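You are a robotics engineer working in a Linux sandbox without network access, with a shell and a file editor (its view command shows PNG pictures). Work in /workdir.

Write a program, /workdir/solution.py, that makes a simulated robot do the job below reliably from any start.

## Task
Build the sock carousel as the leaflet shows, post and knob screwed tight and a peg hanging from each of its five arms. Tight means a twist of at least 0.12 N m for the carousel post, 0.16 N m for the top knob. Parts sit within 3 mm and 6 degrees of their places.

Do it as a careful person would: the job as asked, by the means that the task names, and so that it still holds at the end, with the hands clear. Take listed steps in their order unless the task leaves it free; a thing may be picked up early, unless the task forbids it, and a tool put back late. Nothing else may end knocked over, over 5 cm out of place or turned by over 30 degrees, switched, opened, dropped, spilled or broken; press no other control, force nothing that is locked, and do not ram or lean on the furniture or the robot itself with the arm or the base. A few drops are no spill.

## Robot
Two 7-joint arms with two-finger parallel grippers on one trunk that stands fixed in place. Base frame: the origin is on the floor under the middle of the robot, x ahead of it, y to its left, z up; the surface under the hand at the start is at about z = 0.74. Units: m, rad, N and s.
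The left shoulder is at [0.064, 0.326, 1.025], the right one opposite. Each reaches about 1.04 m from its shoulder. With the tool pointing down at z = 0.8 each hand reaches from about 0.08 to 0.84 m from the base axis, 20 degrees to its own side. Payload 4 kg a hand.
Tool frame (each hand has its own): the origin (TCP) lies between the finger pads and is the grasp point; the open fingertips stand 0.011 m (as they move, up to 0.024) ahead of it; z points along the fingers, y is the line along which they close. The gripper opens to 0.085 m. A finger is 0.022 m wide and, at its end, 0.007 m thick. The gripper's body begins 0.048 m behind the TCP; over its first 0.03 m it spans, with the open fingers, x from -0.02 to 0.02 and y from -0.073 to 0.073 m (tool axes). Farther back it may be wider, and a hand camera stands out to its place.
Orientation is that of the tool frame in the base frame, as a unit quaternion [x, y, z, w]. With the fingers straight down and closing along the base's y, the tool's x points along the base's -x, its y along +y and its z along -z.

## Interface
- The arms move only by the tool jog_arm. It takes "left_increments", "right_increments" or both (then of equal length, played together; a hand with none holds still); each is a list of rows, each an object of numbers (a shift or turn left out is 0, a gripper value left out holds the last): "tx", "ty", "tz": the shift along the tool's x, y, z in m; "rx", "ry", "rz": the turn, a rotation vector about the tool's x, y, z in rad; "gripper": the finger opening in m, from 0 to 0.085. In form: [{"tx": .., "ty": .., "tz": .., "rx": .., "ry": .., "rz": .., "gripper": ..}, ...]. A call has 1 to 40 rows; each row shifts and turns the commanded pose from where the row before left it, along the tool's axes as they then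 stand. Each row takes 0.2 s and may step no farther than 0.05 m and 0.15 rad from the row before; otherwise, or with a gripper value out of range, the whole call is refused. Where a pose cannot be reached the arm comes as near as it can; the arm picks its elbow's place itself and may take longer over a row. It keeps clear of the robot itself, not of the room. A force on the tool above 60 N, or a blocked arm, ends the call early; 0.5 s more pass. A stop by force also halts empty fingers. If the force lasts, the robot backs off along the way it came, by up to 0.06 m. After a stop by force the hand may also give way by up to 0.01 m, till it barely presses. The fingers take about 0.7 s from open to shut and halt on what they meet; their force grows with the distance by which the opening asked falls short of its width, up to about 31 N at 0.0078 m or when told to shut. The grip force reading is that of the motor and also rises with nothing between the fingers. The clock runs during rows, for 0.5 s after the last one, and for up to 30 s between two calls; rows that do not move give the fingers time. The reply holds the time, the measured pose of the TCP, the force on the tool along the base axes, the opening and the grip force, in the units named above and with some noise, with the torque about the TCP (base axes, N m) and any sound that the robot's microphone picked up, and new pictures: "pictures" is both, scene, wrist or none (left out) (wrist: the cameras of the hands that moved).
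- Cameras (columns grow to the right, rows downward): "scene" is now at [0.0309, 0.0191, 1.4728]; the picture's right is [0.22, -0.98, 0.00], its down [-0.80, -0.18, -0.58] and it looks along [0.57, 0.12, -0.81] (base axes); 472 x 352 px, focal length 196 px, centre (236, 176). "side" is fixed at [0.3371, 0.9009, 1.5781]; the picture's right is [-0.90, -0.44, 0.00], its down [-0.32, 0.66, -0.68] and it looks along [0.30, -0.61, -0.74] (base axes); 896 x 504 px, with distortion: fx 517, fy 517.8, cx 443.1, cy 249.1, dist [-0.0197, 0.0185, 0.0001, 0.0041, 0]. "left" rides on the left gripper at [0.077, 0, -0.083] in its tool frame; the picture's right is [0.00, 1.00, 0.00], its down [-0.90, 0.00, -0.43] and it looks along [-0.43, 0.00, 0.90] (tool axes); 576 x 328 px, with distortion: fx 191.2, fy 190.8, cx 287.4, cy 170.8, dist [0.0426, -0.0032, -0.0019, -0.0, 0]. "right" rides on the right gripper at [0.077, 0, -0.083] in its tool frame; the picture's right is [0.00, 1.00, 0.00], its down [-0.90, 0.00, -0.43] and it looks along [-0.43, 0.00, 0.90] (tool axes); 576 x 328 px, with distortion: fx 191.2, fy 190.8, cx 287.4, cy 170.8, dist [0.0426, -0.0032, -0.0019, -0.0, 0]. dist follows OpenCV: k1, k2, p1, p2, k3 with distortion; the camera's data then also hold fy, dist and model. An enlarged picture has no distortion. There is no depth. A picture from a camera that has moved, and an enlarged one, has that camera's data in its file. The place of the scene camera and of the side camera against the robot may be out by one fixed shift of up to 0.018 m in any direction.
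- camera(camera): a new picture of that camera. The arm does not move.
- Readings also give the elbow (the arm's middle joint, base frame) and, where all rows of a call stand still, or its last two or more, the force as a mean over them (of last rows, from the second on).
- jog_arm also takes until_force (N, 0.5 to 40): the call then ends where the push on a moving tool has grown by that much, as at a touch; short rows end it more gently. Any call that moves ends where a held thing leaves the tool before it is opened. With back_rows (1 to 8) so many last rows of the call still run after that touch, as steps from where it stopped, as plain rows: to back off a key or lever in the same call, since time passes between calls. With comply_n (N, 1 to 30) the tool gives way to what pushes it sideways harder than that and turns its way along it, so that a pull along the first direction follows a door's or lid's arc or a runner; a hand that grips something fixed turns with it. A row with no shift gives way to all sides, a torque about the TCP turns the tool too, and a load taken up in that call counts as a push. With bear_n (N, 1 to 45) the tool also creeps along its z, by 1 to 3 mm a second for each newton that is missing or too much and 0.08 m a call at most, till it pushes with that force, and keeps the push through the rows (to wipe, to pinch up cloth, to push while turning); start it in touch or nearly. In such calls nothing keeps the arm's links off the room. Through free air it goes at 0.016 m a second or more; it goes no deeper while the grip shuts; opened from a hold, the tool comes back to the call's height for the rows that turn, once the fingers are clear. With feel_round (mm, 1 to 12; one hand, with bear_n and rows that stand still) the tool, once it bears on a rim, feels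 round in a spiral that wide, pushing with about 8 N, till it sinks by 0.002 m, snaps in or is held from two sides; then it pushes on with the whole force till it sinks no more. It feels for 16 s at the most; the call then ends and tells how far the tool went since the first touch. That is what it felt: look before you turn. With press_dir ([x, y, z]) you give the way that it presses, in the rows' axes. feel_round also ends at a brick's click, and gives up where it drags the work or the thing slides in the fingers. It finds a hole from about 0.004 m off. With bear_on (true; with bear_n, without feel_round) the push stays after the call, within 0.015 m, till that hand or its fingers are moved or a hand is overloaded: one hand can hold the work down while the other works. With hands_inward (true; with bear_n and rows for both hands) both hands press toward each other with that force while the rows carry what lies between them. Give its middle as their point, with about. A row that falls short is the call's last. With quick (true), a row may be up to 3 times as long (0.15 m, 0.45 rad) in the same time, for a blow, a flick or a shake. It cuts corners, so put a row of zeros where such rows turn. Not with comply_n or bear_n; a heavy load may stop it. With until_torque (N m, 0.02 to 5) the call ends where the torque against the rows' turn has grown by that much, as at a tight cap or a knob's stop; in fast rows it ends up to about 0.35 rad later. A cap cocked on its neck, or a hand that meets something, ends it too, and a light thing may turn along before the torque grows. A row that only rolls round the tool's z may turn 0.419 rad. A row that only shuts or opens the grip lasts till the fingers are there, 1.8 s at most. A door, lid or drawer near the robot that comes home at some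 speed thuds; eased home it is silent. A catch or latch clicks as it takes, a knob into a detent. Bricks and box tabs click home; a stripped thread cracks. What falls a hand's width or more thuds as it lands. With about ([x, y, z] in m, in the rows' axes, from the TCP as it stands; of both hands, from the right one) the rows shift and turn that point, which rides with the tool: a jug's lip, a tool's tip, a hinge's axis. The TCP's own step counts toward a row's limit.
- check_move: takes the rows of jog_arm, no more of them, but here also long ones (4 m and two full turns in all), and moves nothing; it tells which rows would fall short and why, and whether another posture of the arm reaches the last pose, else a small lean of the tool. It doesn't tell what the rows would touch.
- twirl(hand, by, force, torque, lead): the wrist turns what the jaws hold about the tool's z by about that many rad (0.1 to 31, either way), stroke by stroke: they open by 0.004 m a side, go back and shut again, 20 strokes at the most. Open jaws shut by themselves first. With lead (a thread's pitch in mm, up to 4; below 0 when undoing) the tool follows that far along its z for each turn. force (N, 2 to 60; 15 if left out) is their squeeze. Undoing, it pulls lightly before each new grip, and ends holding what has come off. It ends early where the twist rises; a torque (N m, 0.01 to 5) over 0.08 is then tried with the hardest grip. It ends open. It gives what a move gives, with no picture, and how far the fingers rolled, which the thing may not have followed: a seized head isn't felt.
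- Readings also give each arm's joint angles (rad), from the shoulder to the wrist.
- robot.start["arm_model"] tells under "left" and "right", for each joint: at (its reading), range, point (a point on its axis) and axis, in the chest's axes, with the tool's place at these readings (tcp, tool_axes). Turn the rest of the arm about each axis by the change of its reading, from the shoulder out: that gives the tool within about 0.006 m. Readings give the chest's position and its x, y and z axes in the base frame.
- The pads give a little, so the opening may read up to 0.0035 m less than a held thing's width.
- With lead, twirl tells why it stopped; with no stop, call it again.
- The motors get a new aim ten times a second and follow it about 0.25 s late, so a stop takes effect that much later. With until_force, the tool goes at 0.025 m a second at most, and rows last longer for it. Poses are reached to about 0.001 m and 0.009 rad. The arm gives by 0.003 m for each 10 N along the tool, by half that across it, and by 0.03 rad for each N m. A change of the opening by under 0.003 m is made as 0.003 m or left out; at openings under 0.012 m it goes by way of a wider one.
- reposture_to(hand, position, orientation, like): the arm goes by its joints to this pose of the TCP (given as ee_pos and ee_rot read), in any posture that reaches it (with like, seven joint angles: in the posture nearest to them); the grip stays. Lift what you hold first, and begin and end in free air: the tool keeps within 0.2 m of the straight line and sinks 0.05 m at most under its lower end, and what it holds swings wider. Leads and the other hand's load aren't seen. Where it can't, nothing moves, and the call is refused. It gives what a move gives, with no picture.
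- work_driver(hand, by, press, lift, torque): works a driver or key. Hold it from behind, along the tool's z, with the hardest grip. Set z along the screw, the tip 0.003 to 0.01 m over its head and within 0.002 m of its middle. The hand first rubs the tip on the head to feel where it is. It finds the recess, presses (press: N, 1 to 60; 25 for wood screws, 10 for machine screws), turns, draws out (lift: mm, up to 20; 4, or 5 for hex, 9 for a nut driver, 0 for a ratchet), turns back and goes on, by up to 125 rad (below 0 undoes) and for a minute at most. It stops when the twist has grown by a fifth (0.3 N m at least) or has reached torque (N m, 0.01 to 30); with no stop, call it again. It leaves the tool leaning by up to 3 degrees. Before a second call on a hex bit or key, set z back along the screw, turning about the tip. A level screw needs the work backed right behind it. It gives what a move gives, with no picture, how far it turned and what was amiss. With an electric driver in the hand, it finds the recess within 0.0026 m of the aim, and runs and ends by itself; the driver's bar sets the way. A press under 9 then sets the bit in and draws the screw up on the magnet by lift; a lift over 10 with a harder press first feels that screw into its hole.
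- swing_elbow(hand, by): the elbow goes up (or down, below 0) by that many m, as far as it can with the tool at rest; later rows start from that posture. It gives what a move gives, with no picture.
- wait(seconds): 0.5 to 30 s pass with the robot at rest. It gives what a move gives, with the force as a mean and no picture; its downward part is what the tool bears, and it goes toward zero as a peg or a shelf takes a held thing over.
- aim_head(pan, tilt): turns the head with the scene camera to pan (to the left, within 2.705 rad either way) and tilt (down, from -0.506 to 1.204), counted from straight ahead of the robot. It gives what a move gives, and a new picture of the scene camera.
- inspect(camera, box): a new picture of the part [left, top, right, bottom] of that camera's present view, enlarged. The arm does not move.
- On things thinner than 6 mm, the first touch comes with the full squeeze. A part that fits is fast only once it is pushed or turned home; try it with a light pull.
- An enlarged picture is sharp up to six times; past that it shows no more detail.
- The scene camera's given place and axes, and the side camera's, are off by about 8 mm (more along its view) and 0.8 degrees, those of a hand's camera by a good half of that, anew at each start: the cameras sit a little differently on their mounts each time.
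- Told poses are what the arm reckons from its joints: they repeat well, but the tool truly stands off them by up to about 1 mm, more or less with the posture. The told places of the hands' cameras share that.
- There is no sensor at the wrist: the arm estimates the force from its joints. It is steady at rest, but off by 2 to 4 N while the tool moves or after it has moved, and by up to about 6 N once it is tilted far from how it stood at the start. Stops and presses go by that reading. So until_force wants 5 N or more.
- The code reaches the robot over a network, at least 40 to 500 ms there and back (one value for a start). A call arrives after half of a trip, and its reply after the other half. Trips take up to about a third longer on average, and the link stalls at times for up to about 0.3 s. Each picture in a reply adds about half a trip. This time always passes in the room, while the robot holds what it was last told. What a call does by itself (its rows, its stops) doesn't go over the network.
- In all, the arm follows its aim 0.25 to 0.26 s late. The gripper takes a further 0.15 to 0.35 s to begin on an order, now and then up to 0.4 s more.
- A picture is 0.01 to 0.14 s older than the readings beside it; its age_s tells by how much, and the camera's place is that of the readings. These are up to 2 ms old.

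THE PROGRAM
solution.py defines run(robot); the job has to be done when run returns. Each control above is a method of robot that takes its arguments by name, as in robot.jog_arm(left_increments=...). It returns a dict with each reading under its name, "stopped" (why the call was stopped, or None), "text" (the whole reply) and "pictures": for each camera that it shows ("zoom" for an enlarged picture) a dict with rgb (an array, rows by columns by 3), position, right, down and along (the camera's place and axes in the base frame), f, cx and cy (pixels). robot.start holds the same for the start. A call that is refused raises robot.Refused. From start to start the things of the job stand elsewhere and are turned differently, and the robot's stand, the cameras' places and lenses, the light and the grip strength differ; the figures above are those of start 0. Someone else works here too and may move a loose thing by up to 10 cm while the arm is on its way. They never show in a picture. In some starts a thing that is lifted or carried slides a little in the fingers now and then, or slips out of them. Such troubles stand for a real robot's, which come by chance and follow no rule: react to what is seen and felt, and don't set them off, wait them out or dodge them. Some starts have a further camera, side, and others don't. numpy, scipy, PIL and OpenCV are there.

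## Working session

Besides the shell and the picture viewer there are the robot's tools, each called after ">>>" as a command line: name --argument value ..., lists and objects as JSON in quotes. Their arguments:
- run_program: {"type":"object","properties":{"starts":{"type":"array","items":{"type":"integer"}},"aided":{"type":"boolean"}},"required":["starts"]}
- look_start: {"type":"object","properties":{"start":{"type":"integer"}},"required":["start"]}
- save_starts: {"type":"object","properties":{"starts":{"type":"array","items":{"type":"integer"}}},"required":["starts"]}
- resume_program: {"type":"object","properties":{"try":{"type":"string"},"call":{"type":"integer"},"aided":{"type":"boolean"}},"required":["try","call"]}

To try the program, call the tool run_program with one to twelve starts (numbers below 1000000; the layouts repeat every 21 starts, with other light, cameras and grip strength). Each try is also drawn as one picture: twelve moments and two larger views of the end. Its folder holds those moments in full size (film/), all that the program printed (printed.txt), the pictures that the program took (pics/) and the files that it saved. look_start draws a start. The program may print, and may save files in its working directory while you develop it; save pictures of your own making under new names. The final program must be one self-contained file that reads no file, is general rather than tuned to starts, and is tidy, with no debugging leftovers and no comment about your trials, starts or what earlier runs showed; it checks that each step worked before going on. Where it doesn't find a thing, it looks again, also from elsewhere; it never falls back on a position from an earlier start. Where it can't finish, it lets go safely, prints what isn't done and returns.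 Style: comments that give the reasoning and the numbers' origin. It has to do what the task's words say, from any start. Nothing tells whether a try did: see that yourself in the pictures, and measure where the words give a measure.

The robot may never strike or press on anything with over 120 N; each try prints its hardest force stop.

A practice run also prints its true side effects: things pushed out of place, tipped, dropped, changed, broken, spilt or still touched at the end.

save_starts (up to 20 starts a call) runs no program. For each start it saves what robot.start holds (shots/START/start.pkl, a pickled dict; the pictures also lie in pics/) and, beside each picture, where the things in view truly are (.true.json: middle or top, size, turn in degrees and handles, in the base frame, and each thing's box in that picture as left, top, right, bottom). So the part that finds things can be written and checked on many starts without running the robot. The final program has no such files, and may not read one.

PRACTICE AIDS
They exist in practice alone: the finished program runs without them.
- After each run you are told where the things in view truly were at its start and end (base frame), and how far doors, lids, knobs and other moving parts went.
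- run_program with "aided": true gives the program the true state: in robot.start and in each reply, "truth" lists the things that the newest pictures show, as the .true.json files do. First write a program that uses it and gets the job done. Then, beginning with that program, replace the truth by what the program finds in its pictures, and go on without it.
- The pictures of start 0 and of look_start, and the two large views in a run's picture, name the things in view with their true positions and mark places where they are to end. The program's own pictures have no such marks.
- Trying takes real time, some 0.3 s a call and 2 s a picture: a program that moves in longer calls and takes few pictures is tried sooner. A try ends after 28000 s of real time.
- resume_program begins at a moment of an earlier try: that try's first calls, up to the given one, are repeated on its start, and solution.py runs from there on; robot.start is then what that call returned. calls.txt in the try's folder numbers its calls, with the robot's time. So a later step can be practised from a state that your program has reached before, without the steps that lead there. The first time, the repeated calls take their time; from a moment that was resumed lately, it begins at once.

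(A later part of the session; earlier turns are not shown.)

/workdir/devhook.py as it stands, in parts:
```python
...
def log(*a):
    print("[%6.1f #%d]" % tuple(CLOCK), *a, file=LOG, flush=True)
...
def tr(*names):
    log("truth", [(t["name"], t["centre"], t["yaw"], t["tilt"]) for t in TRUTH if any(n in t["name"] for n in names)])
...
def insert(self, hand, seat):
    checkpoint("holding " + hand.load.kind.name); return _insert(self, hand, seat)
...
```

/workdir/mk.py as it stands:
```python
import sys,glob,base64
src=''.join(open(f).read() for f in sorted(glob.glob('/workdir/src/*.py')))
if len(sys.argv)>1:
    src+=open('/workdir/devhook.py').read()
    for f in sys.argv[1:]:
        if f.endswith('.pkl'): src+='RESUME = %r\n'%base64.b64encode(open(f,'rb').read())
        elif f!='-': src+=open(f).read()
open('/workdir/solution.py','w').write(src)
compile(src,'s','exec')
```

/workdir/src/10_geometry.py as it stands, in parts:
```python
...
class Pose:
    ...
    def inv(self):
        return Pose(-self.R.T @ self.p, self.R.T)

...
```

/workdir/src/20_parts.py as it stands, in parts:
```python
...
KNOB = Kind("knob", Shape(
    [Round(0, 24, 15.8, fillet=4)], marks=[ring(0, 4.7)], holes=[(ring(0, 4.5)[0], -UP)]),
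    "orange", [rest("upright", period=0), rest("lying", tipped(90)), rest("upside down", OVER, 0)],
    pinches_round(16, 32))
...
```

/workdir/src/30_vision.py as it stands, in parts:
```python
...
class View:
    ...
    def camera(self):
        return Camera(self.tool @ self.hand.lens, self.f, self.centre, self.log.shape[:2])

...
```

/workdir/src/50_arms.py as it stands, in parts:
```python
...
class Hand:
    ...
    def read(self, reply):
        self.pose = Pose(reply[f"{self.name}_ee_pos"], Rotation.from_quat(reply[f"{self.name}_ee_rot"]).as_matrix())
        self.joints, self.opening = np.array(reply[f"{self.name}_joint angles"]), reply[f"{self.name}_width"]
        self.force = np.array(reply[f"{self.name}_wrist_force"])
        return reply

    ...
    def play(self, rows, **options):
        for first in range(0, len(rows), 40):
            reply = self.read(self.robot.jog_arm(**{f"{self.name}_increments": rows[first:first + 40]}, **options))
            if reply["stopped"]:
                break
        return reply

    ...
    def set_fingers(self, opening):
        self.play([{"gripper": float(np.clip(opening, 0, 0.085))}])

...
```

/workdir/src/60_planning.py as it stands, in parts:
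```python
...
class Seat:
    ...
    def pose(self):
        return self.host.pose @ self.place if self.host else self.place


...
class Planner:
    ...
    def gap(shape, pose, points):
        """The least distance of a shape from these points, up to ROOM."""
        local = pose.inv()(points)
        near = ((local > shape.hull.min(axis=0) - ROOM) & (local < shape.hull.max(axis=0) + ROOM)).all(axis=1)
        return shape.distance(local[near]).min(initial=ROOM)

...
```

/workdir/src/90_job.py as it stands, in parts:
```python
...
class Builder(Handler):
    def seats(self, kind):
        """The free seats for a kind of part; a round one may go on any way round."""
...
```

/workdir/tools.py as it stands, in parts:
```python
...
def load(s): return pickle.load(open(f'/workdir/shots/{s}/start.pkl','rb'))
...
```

```bash
cd /workdir && cat src/60_planning.py src/70_looking.py
```

```text
# ---------------------------------------------------------------- planning
# A move takes one thing in one grasp from where it lies to a seat. All grasps and seats are first
# ranked by what the arms can reach with ease; only the best are then checked against the obstacles.

ROOM = 30 * MM  # a gap that is as good as any wider one
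LOOK_BACK, LIFT, RETREAT = 0.1, 0.08, 0.06  # before a grasp, after it, and after letting go
HOVER = 4 * MM  # above the first touch, for an arm and a camera that are good to about a millimetre each
OVERLAPS = np.array([14, 11, 8, 6, 4.5, 3]) * MM  # how far the fingertips reach past the pinched point
MAX_TILT = np.radians(92)  # from the side at most, never from below
REGRASP = 1.0  # the cost of laying a thing down and taking it again; a tilt of one radian costs 0.8

Move = namedtuple("Move", "hand thing grasp width opening way_out seat cost again")


class Seat:
    """Where a part is to go: its place on a host (or its rest on the table), and how deep it enters from above.

    thread is how much of that depth takes turning, for which the tool has to stand along the axis.
    """

    def __init__(self, host, place, depth=0.0, cost=0.0, rest=None, thread=0.0):
        self.host, self.place, self.depth, self.cost, self.rest, self.thread = host, place, depth, cost, rest, thread

    @property
    def pose(self):
        return self.host.pose @ self.place if self.host else self.place


@functools.cache
def grasps(kind):
    """Every pinch with every way in, 10 degrees apart: points, tool axes, widths and costs, in the part's frame."""
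    found = []
    for pinch in kind.pinches:
        first = -UP if abs(pinch.across[2]) < 0.5 else np.array([1.0, 0, 0])
        for z in turn(np.outer(np.radians(np.arange(0, 360, 10)), pinch.across)) @ first:
            axes = np.column_stack([np.cross(pinch.across, z), pinch.across, z])
            # The end that goes in first should point to the camera's side of the fingers.
            blind = (kind.nose - pinch.point) @ axes[:, 0] < -8 * MM
            found.append((pinch.point, axes, pinch.width, pinch.cost + 0.4 * blind))
    return [np.array(column) for column in zip(*found)]


def behind_camera(R):
    """The level direction away from the camera's side, in which a held part moves out of its view."""
    return -unit(np.cross(R[..., 1], -UP))


class Planner:
    def __init__(self, world, hands):
        self.world, self.hands = world, hands

    @staticmethod
    def gap(shape, pose, points):
        """The least distance of a shape from these points, up to ROOM."""
        local = pose.inv()(points)
        near = ((local > shape.hull.min(axis=0) - ROOM) & (local < shape.hull.max(axis=0) + ROOM)).all(axis=1)
        return shape.distance(local[near]).min(initial=ROOM)

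    @staticmethod
    def bodies(pose, opening, load=None):
        """The shapes that go with a tool pose, each with its own pose."""
        return [(gripper_shapes(round(opening / MM))[1], pose)] + ([(load.shape, pose @ load.pose)] if load else [])

    def height(self, pose, opening, load=None):
        return min(where(shape.hull)[:, 2].min() for shape, where in self.bodies(pose, opening, load)) - TABLE

    def clearance(self, pose, opening, points, load=None):
        return min(self.height(pose, opening, load),
                   *[self.gap(shape, where, points) for shape, where in self.bodies(pose, opening, load)])

    @staticmethod
    def forearm_clear(hand, joints, points):
        elbow, wrist = hand.chain.forward(joints)[1][[3, 5]]
        tall = points[points[:, 2] > min(elbow[2], wrist[2]) - 0.08]
        share = np.clip((tall - elbow) @ (wrist - elbow) / np.sum((wrist - elbow) ** 2), 0, 1)
        # The links are 46 mm in radius; the elbow's place is only roughly known beforehand.
        return (np.linalg.norm(elbow + np.outer(share, wrist - elbow) - tall, axis=1) > 0.075).all()

    def road_clear(self, hand, start, end, points):
        """Whether the arm can go from posture to posture with all joints turning evenly."""
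        road = np.linspace(start, end, int(np.abs(end - start).max() / 0.04) + 3)
        tools = [hand.chain.forward(joints)[0] for joints in road]
        ends = [(tool.p, self.clearance(tool, hand.opening, points, hand.load)) for tool in (tools[0], tools[-1])]
        # Things may have been moved since they were seen, so the road also stays above the tallest of them.
        floor = min(0.08, *[self.height(tool, hand.opening, hand.load) for tool in (tools[0], tools[-1])]) - 0.01
        for joints, tool in zip(road[1:], tools[1:]):
            needed = min(0.02, *[0.6 * gap + 0.15 * np.linalg.norm(tool.p - p) for p, gap in ends])
            if (self.height(tool, hand.opening, hand.load) < floor or not self.forearm_clear(hand, joints, points)
                    or self.clearance(tool, hand.opening, points, hand.load) < needed):
                return False
        return True

    def roads(self, hand, *run):
        """The stops on each free way to the first of these poses, in a posture from which the others can follow."""
        goal = (run[0], hand.chain.solve(*run))
        if goal[1] is None:
            raise Trouble(f"the {hand.name} arm cannot reach that far")

        def raised(pose):
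            # Straight up if the arm reaches, else drawn in toward the shoulder as well.
            inward = unit((hand.chain.shoulder - pose.p) * [1, 1, 0])
            options = [pose.shifted(max(1.07 - pose.p[2], 0.05) * UP + pull * inward) for pull in (0, 0.06, 0.12)]
            return next(([(p, q)] for p in options for q in [hand.chain.solve(p)] if q is not None), [])

        up, down, home = raised(hand.pose), raised(run[0]), [(hand.home, hand.chain.solve(hand.home))]
        points = self.world.obstacles()
        clear = functools.cache(lambda a, b: self.road_clear(hand, np.array(a), np.array(b), points))
        for via in ([], down, up, up + down, up + home + down, home, up + home, home + down):
            postures = [tuple(hand.joints)] + [tuple(joints) for _, joints in via + [goal]]
            if all(map(clear, postures, postures[1:])):
                yield via + [goal]

    def way_out(self, thing):
        """The shifts that free a lying thing: straight up, or first out from under something."""
        points = self.world.obstacles([thing])
        # It may touch its neighbours as it lies, and a measured gap may be off by a millimetre or two.
        least = min(self.gap(thing.shape, thing.pose, points), 2 * MM) - 1.5 * MM
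        lift = LIFT + max(thing.skin[:, 2].min() - TABLE, 0.05 * (thing.rest == "in the rack"))
        ways = [[lift * UP]] + [[6 * MM * UP, 6 * MM * UP + side, lift * UP + side] for far in (0.02, 0.04, 0.07, 0.1)
                                for side in far * turn(np.outer(np.arange(12) * np.pi / 6, UP))[:, :, 0]]
        for way in ways:
            shifts = np.vstack([np.linspace(a, b, int(np.linalg.norm(b - a) / (6 * MM)) + 2)
                                for a, b in zip([0 * UP] + way, way)])
            if all(self.gap(thing.shape, thing.pose.shifted(shift), points) > least for shift in shifts):
                return way
        return None

    def opening_at(self, thing, grasp, width, way_out, margin):
        """How wide the fingers can be as they go in for this grasp; None if there is no room for it."""
        pose, others = thing.pose @ grasp, self.world.obstacles([thing])
        if self.height(pose, width) < 1.5 * MM or any(self.gap(*self.bodies(pose.shifted(shift), width)[0], others)
                                                      < margin for shift in [0 * UP, 0.3 * way_out[0], *way_out]):
            return None
        points = np.vstack([others, thing.skin])
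        for spare in (22 * MM, 12 * MM):
            opening = min(width + spare, 0.085)
            if all(self.gap(*self.bodies(backed(pose, back), opening)[0], points) > margin + 0.08 * back
                   for back in np.linspace(0, LOOK_BACK, 4)):
                return opening
        return None

    def fits_seat(self, seat, grasp, width, points):
        """Whether the hand can lower a part into its seat, open, and draw back."""
        pose = seat.pose @ grasp
        steps = [(pose, width), (pose.shifted((seat.depth + HOVER) * UP), width)] + [
            (backed(pose, back), width + 10 * MM) for back in np.linspace(0, RETREAT, 3)]
        return all(self.clearance(where, opening, points) > 1.5 * MM for where, opening in steps)

    def reach(self, kind, poses, allowed, run):
        """The cost, by hand, pose and grasp, of holding a part at these poses; infinite where it cannot be done.

        allowed sifts the tool's axes; run gives the places round each grasp that the tool has to reach.
        """
        points, axes, widths, _ = grasps(kind)
        R = np.array([pose.R @ axes for pose in poses])
        p = np.array([pose(points) for pose in poses]) - (fingertip(widths) - OVERLAPS[-1])[:, None] * R[..., 2]
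        tilt = np.arccos(np.clip(-R[..., 2, 2], -1, 1))
        free = allowed(R) & (tilt < MAX_TILT)
        corners = gripper_shapes(round(widths.min() / MM))[1].hull
        free[free] = p[free][:, 2] + (R[free][:, 2] @ corners.T).min(axis=1) > TABLE
        costs = np.full((len(self.hands),) + free.shape, np.inf)
        if free.any():
            places = np.stack(run(p[free], R[free]), axis=1)
            for cost, hand in zip(costs, self.hands):
                ease = hand.chain.ease(places, np.repeat(R[free][:, None], places.shape[1], axis=1))[0]
                cost[free] = ease + 0.8 * tilt[free] ** 2
        return costs

    def pick_costs(self, kind, poses, lift=LIFT * UP):
        # The fingers close along the table, or one would have to get under the thing.
        return grasps(kind)[3] + self.reach(kind, poses, lambda R: np.abs(R[..., 2, 1]) < 0.2,
                                            lambda p, R: [p - LOOK_BACK * R[..., 2], p, p + lift])

    def seat_costs(self, kind, seats, picks):
        """As pick_costs, for the grasps that some pick offers; the seats are all of one sort."""
        offered, sort = np.isfinite(picks).any(axis=(0, 1)), seats[0]

        def allowed(R):
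            along_axis, level = R[..., 2, 2] < -np.cos(0.03), np.abs(R[..., 2, 1]) < 0.2
            return offered & (along_axis if sort.thread else True if sort.host else level)

        def run(p, R):
            entry = p + (sort.depth + HOVER) * UP
            return [entry + 0.02 * (UP + behind_camera(R)), p - 5 * MM * UP, p - 0.5 * RETREAT * R[..., 2]]

        return self.reach(kind, [seat.pose for seat in seats], allowed, run) + [[seat.cost] for seat in seats]

    def best_move(self, thing, seats, margin=2.5 * MM):
        """The easiest move of a thing to one of these seats."""
        way_out = self.way_out(thing)
        if way_out is None:
            return None
        points, axes, widths, _ = grasps(thing.kind)
        picks = self.pick_costs(thing.kind, [thing.pose], way_out[-1])
        R = thing.pose.R @ axes
        for costs, hand in zip(picks, self.hands):
            # A hand that is already there, and turned the right way, is preferred.
            way = np.linalg.norm(thing.pose(points) - (LOOK_BACK + 0.012) * R[..., 2] - hand.pose.p, axis=1)
            costs += 0.3 * np.minimum(way / 0.1, 1) + 0.1 * np.linalg.norm(R - hand.pose.R, axis=(1, 2))
        ranks = picks + self.seat_costs(thing.kind, seats, picks)

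        def grasp(g, overlap):
            return Pose(points[g] - (fingertip(widths[g]) - overlap) * axes[g, :, 2], axes[g])

        opening_at = functools.cache(lambda g, overlap: self.opening_at(thing, grasp(g, overlap), widths[g], way_out, margin))
        others, best = self.world.obstacles([thing]), None
        for h, s, g in zip(*np.unravel_index(np.argsort(ranks, axis=None)[:2000], ranks.shape)):
            for overlap in OVERLAPS:
                cost = ranks[h, s, g] + 0.5 * (OVERLAPS[-1] / overlap) ** 2
                if np.isinf(cost) or best and cost > best.cost - 0.02:
                    break
                hand, held = self.hands[h], grasp(g, overlap)
                if opening_at(g, overlap) and self.fits_seat(seats[s], held, widths[g], others):
                    postures = [hand.chain.solve(pose @ held) for pose in (thing.pose, seats[s].pose)]
                    if all(q is not None and self.forearm_clear(hand, q, others) for q in postures):
                        best = Move(hand, thing, held, widths[g], opening_at(g, overlap), way_out, seats[s], cost,
                                    lambda seen: self.best_move(seen, seats, margin))
                    break
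        return best

    def free_seats(self, thing, rests):
        """Spots on the table with room round them, the handiest first: at each, the ways a thing can lie there."""
        tree = KDTree(self.world.obstacles([thing])[:, :2])
        spots = np.array(list(itertools.product(np.arange(0.36, 0.67, 0.02), np.arange(-0.36, 0.37, 0.02))))
        # Both hands reach the middle of the table, and a tilted gripper needs about 0.1 m.
        merit = (3 * np.minimum(tree.query(spots)[0], 0.1) - 0.5 * np.linalg.norm(spots - [0.5, 0], axis=1)
                 - 0.15 * np.linalg.norm(spots - thing.middle[:2], axis=1))
        while np.isfinite(merit.max()):
            spot = spots[merit.argmax()]
            merit[np.linalg.norm(spots - spot, axis=1) < 0.09] = -np.inf
            placed = [Thing.lying(thing.kind, rest, spot, yaw) for rest in rests for yaw in np.arange(12) * np.pi / 6]
            seats = [Seat(None, t.pose, rest=t.rest) for t in placed if tree.query(t.skin[::3, :2])[0].min() > ROOM]
            if seats:
                yield seats

    def regrasp(self, thing, seats):
        """The move that lays a thing down such that it can be seated from there, at once or after one more."""
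        kind, moves = thing.kind, []
        for stops in itertools.islice(self.free_seats(thing, kind.stops), 10):
            picks = self.pick_costs(kind, [stop.pose for stop in stops])
            onward = (picks + self.seat_costs(kind, seats, picks).min(axis=1, keepdims=True)).min(axis=(0, 2))
            further = (self.seat_costs(kind, stops, picks) + onward[:, None]).min(axis=1, keepdims=True)
            for stop, cost in zip(stops, np.minimum(onward, REGRASP + (picks + further).min(axis=(0, 2)))):
                stop.cost = REGRASP + cost
            moves += filter(None, [self.best_move(thing, stops)])
            if len(moves) == 2:
                break
        return min(moves, key=lambda move: move.cost, default=None)

    def outlook(self, hand, seat):
        """A pose near a seat from which the camera sees its mouth past the fingers and what they hold."""
        entry = (seat.pose @ hand.load.pose.inv()).shifted((seat.depth + HOVER) * UP)
        mouth = circle_marks(seat.pose(hand.load.kind.nose) + seat.depth * UP, 14 * MM)[0]
        points, back, side = self.world.obstacles(), behind_camera(entry.R), entry.R[:, 1]
        options = []
        for up, behind, aside in itertools.product((0.015, 0.03, 0.05), (0, 0.015, 0.03, 0.05), (0, 0.03, -0.03)):
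            pose = entry.shifted(up * UP + behind * back + aside * side)
            eye = pose(hand.lens.p)
            hidden = np.any([shape.hides(where.inv()(mouth), where.inv()(eye), 2 * MM) for shape, where in (
                (gripper_shapes(round(hand.opening / MM))[0], pose), (hand.load.shape, pose @ hand.load.pose))], axis=0)
            options.append((hidden.mean() + 3 * pose.gap(entry)[0], pose))
        for _, pose in sorted(options, key=lambda option: option[0]):
            if (self.clearance(pose, hand.opening, points, hand.load) > 12 * MM
                    and hand.chain.solve(pose, entry) is not None):
                return pose, entry
        raise Trouble(f"the {hand.name} hand cannot get over the seat")

# ---------------------------------------------------------------- moving about and looking

# Tool x, tool z and outward tilt of three views that overlap and cover one side of the table.
SURVEY = ((0.47, 1.12, 0.0), (0.55, 1.12, 0.25), (0.62, 1.14, 0.5))
# Views for calibration: the target's place in the tool frame, the tool's roll, and its tilt. Pure rolls
# at two distances give the tool's axis in the picture; the others give scale and turn about that axis.
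CALIBRATION = [((0, 0, 0.19), -1.7, 0), ((0, 0, 0.085), -1.7, 0), ((0, 0, 0.085), 0, 0), ((0, 0, 0.085), 1.7, 0),
               ((0, 0, 0.19), 1.7, 0), ((0, 0, 0.19), 0, 0), ((0.03, 0.07, 0.1), 0, 0), ((0.03, -0.07, 0.1), 0, 0),
               ((0.02, 0, 0.11), 0, 0.4), ((0.05, 0, 0.11), 0, -0.3)]


class Explorer:
    """Takes the hands about, and keeps the world up to date with their cameras."""

    def __init__(self, robot):
        self.robot, self.world = robot, World()
        self.hands = [Hand(robot, name) for name in ("left", "right")]
        self.planner = Planner(self.world, self.hands)

    def travel(self, hand, *run):
        # The robot refuses some ways that look free, so others are tried from wherever the hand has got to.
        for skip in (0, 1, 2, 3, 0, 1, 4):
            for road in itertools.islice(self.planner.roads(hand, *run), skip, skip + 1):
                if all(hand.repose(pose, joints) for pose, joints in road):
                    return
        raise Trouble(f"there is no free way for the {hand.name} arm")

    def park(self, hand):
        if hand.pose.gap(hand.home)[0] > 0.02:
            self.travel(hand, hand.home)

    def work_with(self, hand):
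        for other in self.hands:
            if other is not hand:
                self.park(other)

    def look_at(self, point, radius, distance=0.2, roll=0.0):
        """A picture of what lies round a point, from above, with the hand that is nearest."""
        for hand in sorted(self.hands, key=lambda hand: np.linalg.norm(hand.pose.p - point)):
            outward = heading(point - hand.chain.shoulder)
            for tilt in (0, 0.2, 0.4, 0.6, -0.2):
                R = tool_facing(outward + roll, tilt, outward)
                # 30 mm toward the camera's side lies the middle of what the fingers leave free.
                pose = Pose(point - R @ [0.03, 0, distance], R)
                if (hand.chain.solve(pose) is not None
                        and self.planner.clearance(pose, hand.opening, self.world.obstacles(), hand.load) > 0.02):
                    self.work_with(hand)
                    self.travel(hand, pose)
                    return hand.photo(point, radius)
        raise Trouble("neither hand can get a view")

    def survey_views(self, shift=0.0):
        views = []
        for hand in self.hands:
            self.work_with(hand)
            for x, z, tilt in SURVEY:
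                self.travel(hand, Pose([x, (0.27 + shift) * hand.chain.side, z], tool_facing(0, tilt)))
                # The part of the picture that the fingers leave free.
                views.append(hand.zoom(np.tile(hand.frame_size, 2) * [0.195, 0, 0.805, 0.61]))
        return views

    def get_bearings(self):
        """Finds the leaflet and the foot, calibrates the cameras, and then finds all the rest."""
        for hand in self.hands:
            hand.repose(hand.home, hand.chain.solve(hand.home))
        views = self.survey_views()
        self.world.take_stock(views, ("wood", "teal", "orange"))
        for hand in reversed(self.hands):
            self.calibrate(hand)
        self.world = self.planner.world = World()
        self.world.take_stock(views)

    def find(self, kind, near=None):
        """The loose things of a kind. If none is known: looks where one was lost, then all over, twice."""
        if near is not None:
            self.world.observe(self.look_at(np.r_[near[:2], TABLE], 0.17))
        for shift in (0.0, -0.13, 0.1):
            if not self.world.lying(kind):
                self.world.take_stock(self.survey_views(shift))
                self.world.tumbled |= set() if self.world.lying(kind) else {kind}
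        if not self.world.lying(kind):
            raise Trouble(f"no loose {kind.name} is to be found")
        return self.world.lying(kind)

    def calibration_poses(self, hand, target):
        outward, points = heading(target.middle - hand.chain.shoulder), self.world.obstacles()
        poses = [Pose(target.middle - R @ place, R) for place, roll, tilt in CALIBRATION
                 for R in [tool_facing(outward + roll, tilt, outward)]]
        return [pose for pose in poses if hand.chain.solve(pose) is not None
                and self.planner.clearance(pose, hand.opening, points) > 0.02]

    def calibrate(self, hand):
        """Finds how a camera truly sits on its hand, from views of one small part from many sides."""
        self.work_with(hand)
        handy = hand.chain.shoulder * [1, 0.5, 1] + [0.45, 0, 0]
        targets = [(t, self.calibration_poses(hand, t)) for t in self.world.loose
                   if t.kind in (HUB, DISC, KNOB, PEG) and t.rest != "in the rack"]
        targets.sort(key=lambda entry: 0.15 * (entry[0].kind in (KNOB, PEG)) - 0.1 * len(entry[1]) - 0.3 * entry[0].score
                     + np.linalg.norm((entry[0].middle - handy)[:2]))
        for target, poses in targets[:3]:
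            sightings, pose, misses = [], target.pose, np.zeros(0)
            for where in poses:
                self.travel(hand, where)
                doubt = 8 if len(sightings) > 2 else 20
                view = hand.photo(pose(target.shape.middle), target.shape.radius + doubt * MM)
                seen = search(view, target.shape, pose, (doubt, doubt, 6, 1, 1, 8 * (target.kind in (HUB, PEG))))
                if seen.support > 0.45:
                    sightings.append((view.tool, view.camera.pose.inv()(seen.pose(target.shape.middle))))
                    hand.lens, middle, misses = fit_lens(hand.mount, sightings, target.middle)
                    pose = seen.pose.shifted(middle - seen.pose(target.shape.middle))
            if np.count_nonzero(misses < 1 * MM) >= 7:
                return
            hand.lens = hand.mount
        raise Trouble(f"the {hand.name} camera could not be calibrated")
```

```bash
cd /workdir && cat src/80_handling.py src/90_job.py; cat dev.py show.py brief.sh ex/q7.py
```

```text
# ---------------------------------------------------------------- handling

TOUCH = 7.0  # N; the force reading wanders by up to 4 N while the tool moves
SEATED = 2.5 * MM  # heights are known to about a millimetre each from the camera and from the arm
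# Where to aim, along and across the part, when it does not go in: rings of 1.2 and 2.4 mm round the seen place.
PECKS = [0 * UP] * 2 + [r * MM * about_z(np.radians(a))[:, 0] for r, angles in (
    (1.2, (0, 180, 90, 270)), (0, (0,)), (2.4, (0, 180, 60, 240, 120, 300))) for a in angles]


class Handler(Explorer):
    """Picks things up and puts them in their seats, looking again before each contact."""

    def approach(self, move):
        """Brings the hand before its thing and looks; gives the move as it has to be made now, if there is one."""
        for _ in range(4):
            hand, thing = move.hand, move.thing
            pose = thing.pose @ move.grasp
            self.work_with(hand)
            hand.set_fingers(move.opening)
            self.travel(hand, backed(pose, LOOK_BACK), pose, pose.shifted(move.way_out[-1]))
            self.world.observe(hand.photo(thing.middle, thing.shape.radius + 0.035))
            seen = [t for t in self.world.lying(thing.kind)
                    if t.score > 0.3 and np.linalg.norm(t.middle - thing.middle) < 0.04]
            if not seen:
                self.world.forget(thing)
                self.find(thing.kind, thing.middle)
                return None
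            move = move.again(min(seen, key=lambda t: np.linalg.norm(t.middle - thing.middle)))
            if not move:
                return None
            distance, angle = hand.pose.gap(backed(move.thing.pose @ move.grasp, LOOK_BACK))
            if move.hand is hand and distance < 0.04 and angle < 0.4:
                return move
        raise Trouble(f"the {thing.kind.name} looks different from every side")

    def pinch(self, hand, pose, width, opening):
        """Goes in along the fingers and shuts them; draws back again unless they hold something of that width."""
        if abs(hand.opening - opening) > 2 * MM:
            hand.set_fingers(opening)
        if hand.pose.gap(backed(pose, LOOK_BACK))[0] > 8 * MM or hand.pose.gap(pose)[1] > 0.1:
            hand.settle(backed(pose, LOOK_BACK))
        hand.settle(backed(pose, 0.03))
        stopped = hand.jog(pose, step=5 * MM, until_force=10)["stopped"]
        if not stopped or hand.pose.gap(pose)[0] < 2 * MM:
            hand.set_fingers(0)
        if not hand.grips(width):
            hand.set_fingers(opening)
            hand.jog(backed(hand.pose, LOOK_BACK))
            raise Trouble("the fingers did not get round the part")

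    def pick(self, move):
        hand, thing = move.hand, move.thing
        pose = thing.pose @ move.grasp
        self.pinch(hand, pose, move.width, move.opening)
        self.world.forget(thing)
        # The pads centre the thing between them; along them it stays where it lay.
        held = hand.pose.inv() @ thing.pose
        hand.load, hand.load_width = Thing(thing.kind, move.grasp.inv()), move.width
        hand.load.pose.p[::2] = held.p[::2]
        hand.origin = Seat(None, thing.pose.shifted(move.way_out[-1] * [1, 1, 0]), rest=thing.rest)
        hand.jog(*[pose.shifted(shift) for shift in move.way_out], step=0.012)
        hand.check_load()

    def measure_load(self, hand, close_up=None):
        """Finds how a part sits in the fingers: it may have slid or swung between them."""
        held, axes = hand.held, hand.pose.R
        view = hand.photo(held.middle, 0.8 * held.shape.radius + 8 * MM)
        firm = search(view, held.shape, held.pose, (1.5, 0.8, 1, 0.8, 1.5, 0.8), axes)
        slid = search(view, held.shape, held.pose, (9, 1, 9, 1, 16, 2), axes)
        seen = slid if slid.support > firm.support + 0.08 else firm
        if close_up:
            seen = fit([view, close_up], held.shape, seen.pose, (1, 0.6, 0.6, 0.6, 1, 0.6), axes, 1.5 * MM)
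        hand.load.pose = view.tool.inv() @ seen.pose

    def present(self, hand, seat):
        """Holds a part near its seat and finds both in one picture, so that the camera's errors cancel."""
        self.travel(hand, *self.planner.outlook(hand, seat))
        hand.check_load()
        nose, host = hand.load.kind.nose, seat.host
        view = hand.photo((seat.pose(nose) + seat.depth * UP + hand.held.pose(nose)) / 2, 0.04)
        self.measure_load(hand, view)
        hiders = [hand.held] + [t for t in self.world.built if t is not host]
        seen = search(view, host.shape, host.pose, (5, 5, 0.3, 0, 0, 6 * (host.kind in SPINNING)), hiders=hiders)
        if seen.support < 0.3:
            raise Trouble(f"the {host.kind.name} is not where it was")
        self.world.follow(host, seen.pose)

    def lower(self, hand, seat, offset=0 * UP):
        """Lowers the held part toward its seat until it touches; gives how far above the seat it stopped."""
        goal = (seat.pose @ Pose(offset)) @ hand.load.pose.inv()
        entry = goal.shifted((seat.depth + HOVER) * UP)
        if hand.pose.gap(entry)[0] > 8 * MM:
            hand.jog(entry.shifted(max(hand.pose.p[2] - entry.p[2], 0) * UP))
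        hand.settle(entry)
        hand.jog(goal.shifted(-SEATED * UP), step=2 * MM, until_force=TOUCH)
        return hand.pose.p[2] - goal.p[2]

    def insert(self, hand, seat):
        """Gets the held part into its seat, as far as that goes without turning."""
        for attempt, offset in enumerate(PECKS):
            if not offset.any():
                self.present(hand, seat)
            above = self.lower(hand, seat, offset)
            sunk = seat.depth - above
            while above > seat.thread + SEATED and sunk > SEATED:
                # It has found the opening and rubs on its way down.
                before = hand.pose.p[2]
                hand.play([{"tz": 0.0}] * 8, bear_n=10, comply_n=4, press_dir=(-hand.pose.R[2]).tolist())
                sunk = before - hand.pose.p[2]
                above -= sunk
            hand.check_load()
            if above < seat.thread + SEATED:
                return
            hand.jog(hand.pose.shifted((seat.depth + HOVER + 2 * MM - above) * UP), step=4 * MM, until_force=20)
        raise Trouble(f"the {hand.load.kind.name} does not go into its seat")

    def release(self, hand):
        if hand.opening < hand.load_width + 5 * MM:
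            hand.set_fingers(hand.load_width + 10 * MM)
        hand.load = None
        hand.jog(backed(hand.pose, RETREAT), step=0.01)

    def set_down(self, hand, seat):
        """Lays the held part on the table, to be taken again."""
        kind, entry = hand.load.kind, (seat.pose @ hand.load.pose.inv()).shifted(HOVER * UP)
        self.travel(hand, entry.shifted(0.025 * UP), entry)
        hand.check_load()
        self.measure_load(hand)
        self.lower(hand, seat)
        self.release(hand)
        self.world.loose.append(Thing(kind, seat.pose, seat.rest, 0.5))

# ---------------------------------------------------------------- the job

ORDER = [POST, HUB] + [ARM] * 5 + [DISC, KNOB] + [PEG] * 5  # as on the leaflet
PITCH = 1.25 * MM  # both threads are M8
TIGHT = 0.3  # N m; about twice what is asked, and less than the 0.5 at which the fingers slip
PEG_DROP = 9 * MM  # the fingers reach below a peg's head, so it is let go this far above the eye


class Builder(Handler):
    def seats(self, kind):
        """The free seats for a kind of part; a round one may go on any way round."""
        mounted = self.world.mounted

        def round_seats(host, x, z, depth, thread=0.0):
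            return [Seat(host, Pose([x, 0, z * MM], about_z(a)), depth * MM, thread=thread * MM)
                    for a in np.arange(12) * np.pi / 6]

        if kind is POST:
            seats = round_seats(mounted(FOOT)[0], 0, 28.5, 13.5, 5)
        elif kind is ARM:
            seats = [Seat(mounted(HUB)[0], Pose(R=about_z(k * FIFTH)) @ Pose([SOCKET_RADIUS, 0, 25 * MM]), 18 * MM)
                     for k in range(5)]
        elif kind is PEG:
            seats = [seat for arm in mounted(ARM)
                     for seat in round_seats(arm, EYE_RADIUS, 12 + PEG_DROP / MM, 56 - PEG_DROP / MM)]
        else:
            seats = round_seats(mounted(POST)[0], 0, *{HUB: (125, 59), DISC: (162, 22), KNOB: (172, 12, 5)}[kind])
        return [seat for seat in seats if all(seat.pose.gap(t.pose)[0] > 0.015 for t in mounted(kind))]

    def plan(self, kind):
        """The next move: a part straight to its seat, or else into a handier lie."""
        things, seats = self.find(kind), self.seats(kind)
        for way in (self.planner.best_move, self.planner.regrasp):
            moves = list(filter(None, [way(thing, seats) for thing in things]))
            if moves:
                return min(moves, key=lambda move: move.cost)
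        raise Trouble(f"no {kind.name} can be taken as it lies")

    def fetch(self, kind):
        for _ in range(8):
            move = self.approach(self.plan(kind))
            if move:
                self.pick(move)
                if move.seat.host:
                    return move
                self.set_down(move.hand, move.seat)
        raise Trouble(f"the {kind.name} cannot be brought into a fit grasp")

    def screw(self, hand, seat):
        rolled = 0.0
        while rolled < 2 * np.pi * (seat.thread / PITCH + 3):
            reply = hand.read(self.robot.twirl(hand=hand.name, by=4 * np.pi, force=20, torque=TIGHT, lead=PITCH / MM))
            rolled += reply["fingers rolled"]
            if reply["stopped"]:
                return

    def mount(self, kind):
        move = self.fetch(kind)
        hand, seat = move.hand, move.seat
        self.insert(hand, seat)
        if seat.thread:
            self.screw(hand, seat)
        self.release(hand)
        self.world.built.append(Thing(kind, seat.pose.shifted(-PEG_DROP * UP * (kind is PEG))))
        self.review()

    def review(self):
        view = self.look_at(self.world.built[0].pose([0, 0, 0.16]), 0.14, 0.17)

    def build(self):
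        self.get_bearings()
        for kind in ORDER:
            self.mount(kind)
from tools import *
import time,sys
exec(''.join(open(f).read() for f in sorted(glob.glob('/workdir/src/*.py'))))
np.set_printoptions(precision=2,suppress=True,linewidth=200)
KINDS = {k.name: k for k in list(globals().values()) if isinstance(k, Kind) and k is not HEM}
def load_things(ds): return [Thing(KINDS[n], Pose(*p), r, s) for n, p, r, s in ds]
class FH: pass
def world_of(st):
    w=World();w.stand,w.loose,w.built=[load_things(st[k]) for k in('stand','loose','built')];w.tumbled={KINDS[n] for n in st['tumbled']};return w
def last_state(run):
    f=f'{run}/end.pkl'
    return pickle.load(open(f,'rb')) if os.path.exists(f) else pickle.load(open(sorted(glob.glob(run+'/v*.pkl'))[-1],'rb'))['state']
def getview(f,final=True):
    d=pickle.load(open(f,'rb'));h=FH();h.name=d['hand'];h.pose=Pose(*d['pose']);h.opening=d['opening']
    st=(last_state(os.path.dirname(f)) if final else d['state'])['hands'][h.name];h.mount=Pose(*st['mount']);h.lens=Pose(*st['lens'])
    ld=load_things(d['state']['hands'][h.name]['load']);h.load=ld[0] if ld else None
    pic=dict(d['pic'],rgb=cv2.imdecode(d['png'],1));v=View(pic,h);v.rgb=pic['rgb'];v.world=world_of(d['state']);v.truth=d['truth'];v.pic=pic;v.state=d['state'];return v
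def V(run,n):
    if not os.path.exists(run): run='runs/'+run
    return getview(f'{run}/v{n:04d}.pkl')
def overlay(v,things,s=1.5,hiders=(),colours=None):
    im=cv2.resize(v.rgb,None,fx=s,fy=s,interpolation=cv2.INTER_CUBIC);c=v.camera
    for k,t in enumerate(things):
        P,T=v.edges(t.shape,t.pose,[h for h in hiders if h is not t])
        for u in (c.project(t.pose(P))+0.5)*s-0.5: cv2.circle(im,tuple(np.round(u*8).astype(int).tolist()),6,colours[k] if colours else (255,0,255),-1,cv2.LINE_AA,3)
    return im
class _R: pass
def resume(f):
    d=pickle.load(open(f,'rb'));r=_R()
    for p in d["pictures"].values(): p["rgb"]=np.zeros((328,576,3))
    r.start={**d['readings'],'arm_model':d['arm_model'],'pictures':d['pictures']}
    j=Builder(r);st=d['state'];j.world=j.planner.world=world_of(st)
    for h in j.hands:
        x=st["hands"][h.name]; h.lens,h.mount=Pose(*x["lens"]),Pose(*x["mount"]); h.load=(load_things(x["load"]) or [None])[0]; h.load_width=x.get("width",0)
    return j
from dev import *
run=sys.argv[1] if os.path.exists(sys.argv[1]) else 'runs/'+sys.argv[1]
ns=[int(a) for a in sys.argv[2:] if a.isdigit()];raw='raw' in sys.argv
allv=sorted(int(os.path.basename(f)[1:5]) for f in glob.glob(run+'/v*.pkl'))
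ims=[]
for n in ns:
    v=V(run,n);later=[m for m in allv if m>n]
    st=pickle.load(open(f'{run}/v{later[0]:04d}.pkl','rb'))['state'] if later and 'before' not in sys.argv else (v.state if 'before' in sys.argv else last_state(run))
    w=world_of(st);ts=w.things()
    ld=load_things(st['hands'][v.hand.name]['load'])
    if ld and v.hand.load: ts=ts+[Thing(ld[0].kind,v.tool@ld[0].pose)]
    s=520/v.rgb.shape[1]
    im=overlay(v,[] if raw else ts,s,hiders=ts)
    cv2.putText(im,str(n),(5,20),0,0.6,(255,255,0),2);ims.append(im)
os.path.exists('v/a.png') and os.remove('v/a.png')
sheet(ims,'v/a.png',cols=min(3,len(ims)))
#!/bin/bash
grep -E "MOUNT|PICK|LOWER|TROUBLE|REFUSED|twir|truth high|Error|stopped|sound|bear_n|NOTE" runs/$1/log.txt | grep -v "TOUCH$" | sed -E "s/truth high.*\[(.*)\]$/truth \1/; s/'press_dir': \[[^]]*\]//; s/'//g" | cut -c1-${2:-200}
from ex.q6 import *
import os
def cached(run):
    f=f'{run}/w.pkl'
    s=int(run.split('start')[1]);r=R();r.start=load(s%21);j=Handler(r)
    if not os.path.exists(f):
        w=World();w.take_stock(survey(run))
        D=lambda ts:[(t.kind.name,(t.pose.p,t.pose.R),t.rest,t.score) for t in ts]
        pickle.dump(dict(stand=D(w.stand),loose=D(w.loose),built=D(w.built),tumbled=[]),open(f,'wb'))
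    j.world=j.planner.world=world_of(pickle.load(open(f,'rb')))
    for h in j.hands: h.pose=h.home;h.joints=h.chain.solve(h.home)
    return j
if __name__=='__main__':
    j=cached(sys.argv[1]);w=j.world;P=j.planner
    print(compare(w,int(sys.argv[1].split('start')[1])))
    for t in w.lying(PEG):
        print(t.rest,t.middle,np.degrees(heading(t.pose.R[:,2])),P.way_out(t))
        way=P.way_out(t)
        if way is None: continue
        points,axes,widths,costs=grasps(PEG);ahead=fingertip(widths)
        Rr=t.pose.R@axes;tilt=np.degrees(np.arccos(-Rr[:,2,2]))
        for i in np.nonzero((tilt<62)&(np.abs(Rr[:,2,1])<0.2)&(axes[:,2,2]<-0.4))[0]:
            g=lambda o:Pose(points[i]-(ahead[i]-o)*axes[i,:,2],axes[i])
            print('  tilt %.0f'%tilt[i],[P.opening_at(t,g(o),widths[i],way,0.0025) for o in OVERLAPS],[h.chain.solve(backed(t.pose@g(0.008),0.1),t.pose@g(0.008),(t.pose@g(0.008)).shifted(way[-1])) is not None for h in j.hands])
```

View /workdir/start0/pics/000_side.png

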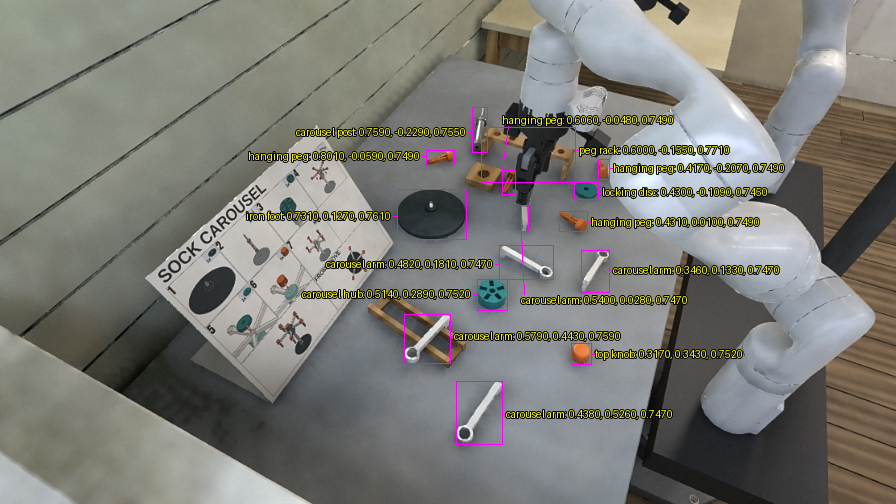

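```bash
cd /workdir && grep -n -A60 "MOUNT knob" runs/020_start2/log.txt | grep -E "twir|LOWER|search|fit  |truth" | cut -c1-420; grep -h "twir" runs/011_start2/log.txt runs/012_start2/log.txt runs/013_start2/log.txt | cut -c1-330 | head -8; grep -h "truth high" runs/019_start2/log.txt runs/020_start2/log.txt | grep -o "('hub'[^)]*)"; cat runs/020_start2/calls.txt | sed -n '255,290p' | cut -c1-150 | grep -i twirl
```

```text
117-[ 811.9 #265] search v265 knob moved [ 0.01  0.04 -1.03] [ 0.29  1.14 -0.3 ] support 0.98/62
118-[ 811.9 #265] search v265 knob moved [-0.45  0.27 -1.45] [-1.48 -2.26 -1.84] support 0.94/63
119-[ 811.9 #265] fit    v265 knob moved [ 0.01  0.02 -0.04] [-0.01 -0.07 -0.  ] support 0.99/112
120-[ 811.9 #265] search v264 post moved [ 0.53 -2.66  0.29] [ 0. -0. -0.] support 0.63/52
124-[ 818.3 #268] LOWER [0. 0. 0.] above 10.8 of 12.0 nose [-0.23 -0.09 10.8 ]
127-[ 821.2 #272] search v272 knob moved [-0.14  0.05 -0.22] [-0.15  0.22 -0.52] support 0.98/62
128-[ 821.2 #272] search v272 knob moved [-0.31  0.14 -0.32] [-0.86 -1.43  1.61] support 1.00/62
129-[ 821.2 #272] fit    v272 knob moved [0.04 0.03 0.01] [-0.01 -0.08 -0.  ] support 0.98/111
130-[ 821.2 #272] search v271 post moved [ 0.01  0.07 -0.33] [-0. -0.  0.] support 0.51/52
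134-[ 827.7 #275] LOWER [0. 0. 0.] above 10.4 of 12.0 nose [ 0.27 -0.29 10.39]
138-[ 832.8 #278] LOWER [1.2 0.  0. ] above 10.4 of 12.0 nose [ 1.52 -0.32 10.39]
142-[ 838.0 #281] LOWER [-1.2  0.   0. ] above 5.8 of 12.0 nose [-1.13  0.81  5.79]
143-[ 890.0 #282]    twir l {'by': 12.566370614359172, 'force': 20, 'torque': 0.3, 'lead': 1.25} [0.5099, 0.0182, 0.9718]  F [-1.5, 0.1, -0.3] Tz 0.02 w 0.0473 fingers rolled: 12.566 | strokes: 5
144-[ 952.6 #283]    twir l {'by': 12.566370614359172, 'force': 20, 'torque': 0.3, 'lead': 1.25} [0.5098, 0.0185, 0.9713]  F [-1.9, -0.2, -0.1] Tz 0.23 w 0.0473 fingers rolled: 12.566 | strokes: 5
145-[1015.4 #284]    twir l {'by': 12.566370614359172, 'force': 20, 'torque': 0.3, 'lead': 1.25} [0.5108, 0.018, 0.971]  F [-1.5, -1.5, 0.1] Tz 0.2 w 0.0473 fingers rolled: 12.566 | strokes: 5
146-[1037.6 #285]    twir l {'by': 12.566370614359172, 'force': 20, 'torque': 0.3, 'lead': 1.25} [0.511, 0.0179, 0.9715]  F [-0.1, 1.3, 0.5] Tz 0.12 w 0.0463 fingers rolled: 0.035 | strokes: 2 | stopped: the twist at the wrist rose to the torque asked for
149-[1041.8 #288] truth high [('hub', [0.511, 0.019, 0.906], -17.0, 0), ('arm', [0.467, 0.074, 0.915], 130.0, 0), ('arm', [0.551, 0.077, 0.915], 55.0, 0), ('arm', [0.577, -0.004, 0.915], -20.0, 0), ('arm', [0.515, -0.05, 0.915], -86.0, 0), ('arm', [0.446, -0.005, 0.915], -158.0, 0), ('disc', [0.512, 0.019, 0.935], 171.0, 0), ('post', [0.511, 0.019, 0.86], 127.0, 0), ('knob', [0.511, 0.019, 0.952], 178.0, 0)]
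[ 277.0 #88]    twir l {'by': 6.28, 'force': 20, 'lead': 1.5, 'torque': 0.2} [0.5136, 0.0176, 0.9235]  F [-2.4, -1.5, 0.1] Tz 0.17 w 0.0 fingers rolled: 0.0 | strokes: 0 | stopped: the jaws are shut, and hold nothing
[ 280.0 #90]    twir l {'by': 6.28, 'force': 20, 'lead': 1.5, 'torque': 0.2} [0.5136, 0.0176, 0.9235]  F [-2.3, -1.6, 0.1] Tz 0.17 w 0.0 fingers rolled: 0.0 | strokes: 0 | stopped: the jaws are shut, and hold nothing
[ 283.0 #92]    twir l {'by': 6.28, 'force': 20, 'lead': 1.5, 'torque': 0.2} [0.5136, 0.0176, 0.9235]  F [-2.4, -1.5, 0.1] Tz 0.16 w 0.0 fingers rolled: 0.0 | strokes: 0 | stopped: the jaws are shut, and hold nothing
[ 283.0 #93] CHECKPOINT twirled
('hub', [0.511, 0.018, 0.906], -18.0, 0)
('hub', [0.511, 0.019, 0.907], -15.0, 4)
('hub', [0.51, 0.02, 0.906], -16.0, 0)
('hub', [0.511, 0.019, 0.906], -17.0, 0)
('hub', [0.511, 0.018, 0.906], -17.0, 0)
('hub', [0.511, 0.019, 0.906], -17.0, 0)
('hub', [0.511, 0.019, 0.906], -17.0, 0)
('hub', [0.511, 0.019, 0.906], -17.0, 0)
('hub', [0.511, 0.019, 0.906], -17.0, 0)
('hub', [0.511, 0.019, 0.906], -17.0, 0)
('hub', [0.511, 0.019, 0.906], -17.0, 0)
('hub', [0.511, 0.019, 0.906], -17.0, 0)
282 890.0 s twirl
283 952.6 s twirl
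284 1015.4 s twirl
285 1037.6 s twirl
```

```bash
cd /workdir && grep -h -B1 "twir" runs/01[3-7]_start2/log.txt | cut -c1-300 | head -30; sed -n 139,147p runs/020_start2/log.txt | cut -c1-220
```

```text
[ 267.6 #94]    twir r {'by': 6.28, 'force': 20, 'lead': 1.5, 'torque': 0.2} [0.5116, 0.018, 0.9184]  F [0.9, -0.3, 3.1] Tz 0.01 w 0.0 fingers rolled: 1.571 | strokes: 2 | stopped: the grip shut on nothing
--
[ 267.6 #95] CHECKPOINT 
[ 270.6 #96]    twir r {'by': 6.28, 'force': 20, 'lead': 1.5, 'torque': 0.2} [0.5116, 0.018, 0.9184]  F [0.8, -0.4, 3.0] Tz 0.01 w 0.0 fingers rolled: 0.0 | strokes: 0 | stopped: the jaws are shut, and hold nothing
--
[ 270.6 #97] CHECKPOINT 
[ 273.6 #98]    twir r {'by': 6.28, 'force': 20, 'lead': 1.5, 'torque': 0.2} [0.5116, 0.018, 0.9184]  F [0.8, -0.3, 3.1] Tz 0.01 w 0.0 fingers rolled: 0.0 | strokes: 0 | stopped: the jaws are shut, and hold nothing
--
[ 273.6 #99] CHECKPOINT 
[ 276.6 #100]    twir r {'by': 6.28, 'force': 20, 'lead': 1.5, 'torque': 0.2} [0.5116, 0.018, 0.9184]  F [0.9, -0.4, 3.2] Tz 0.01 w 0.0 fingers rolled: 0.0 | strokes: 0 | stopped: the jaws are shut, and hold nothing
--
[ 276.6 #101] CHECKPOINT 
[ 279.5 #102]    twir r {'by': 6.28, 'force': 20, 'lead': 1.5, 'torque': 0.2} [0.5116, 0.018, 0.9184]  F [1.0, -0.4, 3.1] Tz 0.02 w 0.0 fingers rolled: 0.0 | strokes: 0 | stopped: the jaws are shut, and hold nothing
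--
[ 271.3 #100] CHECKPOINT 
[ 289.4 #101]    twir r {'by': 6.28, 'force': 20, 'lead': 1.5, 'torque': 0.2} [0.5067, 0.0203, 0.9158]  F [1.5, 0.2, 2.6] Tz 0.06 w 0.0 fingers rolled: 0.0 | strokes: 0 | stopped: the grip shut on nothing
[ 289.4 #101] twirled above 9.5 xy [-4.07  0.95] q7 -0.01 T [0.02, 0.35, 0.06]
--
[ 249.7 #96] lowered above 7.3 xy [ 1.61 -1.98] q7 -1.93 T [-0.2, 0.4, -0.1]
[ 283.1 #97]    twir r {'by': 6.28, 'force': 20, 'lead': 1.5, 'torque': 0.2} [0.5103, 0.0196, 0.9112]  F [1.1, 0.9, 1.1] Tz -0.13 w 0.0449 fingers rolled: 6.283 | strokes: 4
[ 283.1 #97] twirled above 6.3 xy [-0.54 -2.17] q7 -1.63 T [-0.01, 0.24, -0.13]
--
[ 283.1 #98] CHECKPOINT 
[ 317.0 #99]    twir r {'by': 6.28, 'force': 20, 'lead': 1.5, 'torque': 0.2} [0.5107, 0.0198, 0.9105]  F [1.9, 1.1, 1.1] Tz -0.07 w 0.0449 fingers rolled: 6.283 | strokes: 4
[ 317.0 #99] twirled above 5.7 xy [-0.59 -3.32] q7 -1.62 T [-0.08, 0.34, -0.07]
--
[ 317.0 #100] CHECKPOINT 
[ 352.2 #101]    twir r {'by': 6.28, 'force': 20, 'lead': 1.5, 'torque': 0.2} [0.5108, 0.0198, 0.9092]  F [0.6, 0.9, 2.2] Tz 0.02 w 0.0449 fingers rolled: 6.283 | strokes: 4
[ 352.2 #101] twirled above 4.4 xy [-1.34 -3.15] q7 -1.59 T [-0.02, 0.24, 0.02]
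--
[ 834.2 #279]    jog_ l {'until_force': 20} [0.5133, 0.0172, 0.9851]  F [-1.9, 0.3, 0.1] Tz 0.05 w 0.0317 
[ 835.4 #280]    repo l {} [0.5113, 0.017, 0.9831] [ 0.19 -0.21  0.19] F [-2.5, 0.6, 1.3] Tz 0.19 w 0.0317 
[ 838.0 #281]    jog_ l {'until_force': 7.0} [0.5112, 0.0179, 0.9727]  F [-1.9, 0.3, 3.0] Tz 0.19 w 0.0317 stopped in row 9 (left hand): TOUCH
[ 838.0 #281] LOWER [-1.2  0.   0. ] above 5.8 of 12.0 nose [-1.13  0.81  5.79]
[ 890.0 #282]    twir l {'by': 12.566370614359172, 'force': 20, 'torque': 0.3, 'lead': 1.25} [0.5099, 0.0182, 0.9718]  F [-1.5, 0.1, -0.3] Tz 0.02 w 0.0473 fingers rolled: 12.566 | strokes: 5
[ 952.6 #283]    twir l {'by': 12.566370614359172, 'force': 20, 'torque': 0.3, 'lead': 1.25} [0.5098, 0.0185, 0.9713]  F [-1.9, -0.2, -0.1] Tz 0.23 w 0.0473 fingers rolled: 12.566 | strokes: 5
[1015.4 #284]    twir l {'by': 12.566370614359172, 'force': 20, 'torque': 0.3, 'lead': 1.25} [0.5108, 0.018, 0.971]  F [-1.5, -1.5, 0.1] Tz 0.2 w 0.0473 fingers rolled: 12.566 | strokes: 5
[1037.6 #285]    twir l {'by': 12.566370614359172, 'force': 20, 'torque': 0.3, 'lead': 1.25} [0.511, 0.0179, 0.9715]  F [-0.1, 1.3, 0.5] Tz 0.12 w 0.0463 fingers rolled: 0.035 | strokes: 2 | stopped: the twist at the wri
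[1039.9 #286]    jog_ l {} [0.51, 0.0175, 1.0319]  F [-2.0, -0.7, 1.0] Tz 0.04 w 0.0463 
```

```bash
cd /workdir && grep -E "CHECKPOINT" runs/020_start2/log.txt | sed -n 8,10p; cat > ex/r8.py <<'E'
def run(robot):
    e=Builder(robot)
    try:
        w=e.world
        hand=next(h for h in e.hands if h.load)
        seat=min(e.seats(KNOB),key=lambda s:(s.pose@hand.load.pose.inv()).gap(hand.pose)[1])
        e.insert(hand,seat)
        def look():
            e.robot.camera(camera=hand.name); tr("knob","hub")
        look()
        for k in range(16):
            r=hand.read(e.robot.twirl(hand=hand.name,by=2.8,force=20,torque=0.3,lead=1.25))
            log("NOTE q7",hand.joints[6]);look()
            if r["stopped"]: break
        for k in range(3):
            r=hand.read(e.robot.wait(seconds=0.5))
            hand.set_fingers(0)
            for i in range(3):
                r=hand.play([{"rz":0.03}]*4+[{"tz":0.0}]*2);log("NOTE q7",hand.joints[6],r[hand.name+"_wrist_torque"],r[hand.name+"_gripper_force"]);look()
            hand.set_fingers(0.045)
            r=hand.play([{"rz":-0.06}]*6);r=hand.play([{"rz":0.03}]*2)
    except Exception as x: log(traceback.format_exc()); print(x)
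E
python3 mk.py ex/r8.py runs/020_start2/c0261.pkl
```

```text
[ 791.2 #254] CHECKPOINT mounted disc
[ 806.8 #261] CHECKPOINT holding knob
[1041.8 #288] CHECKPOINT mounted knob
```

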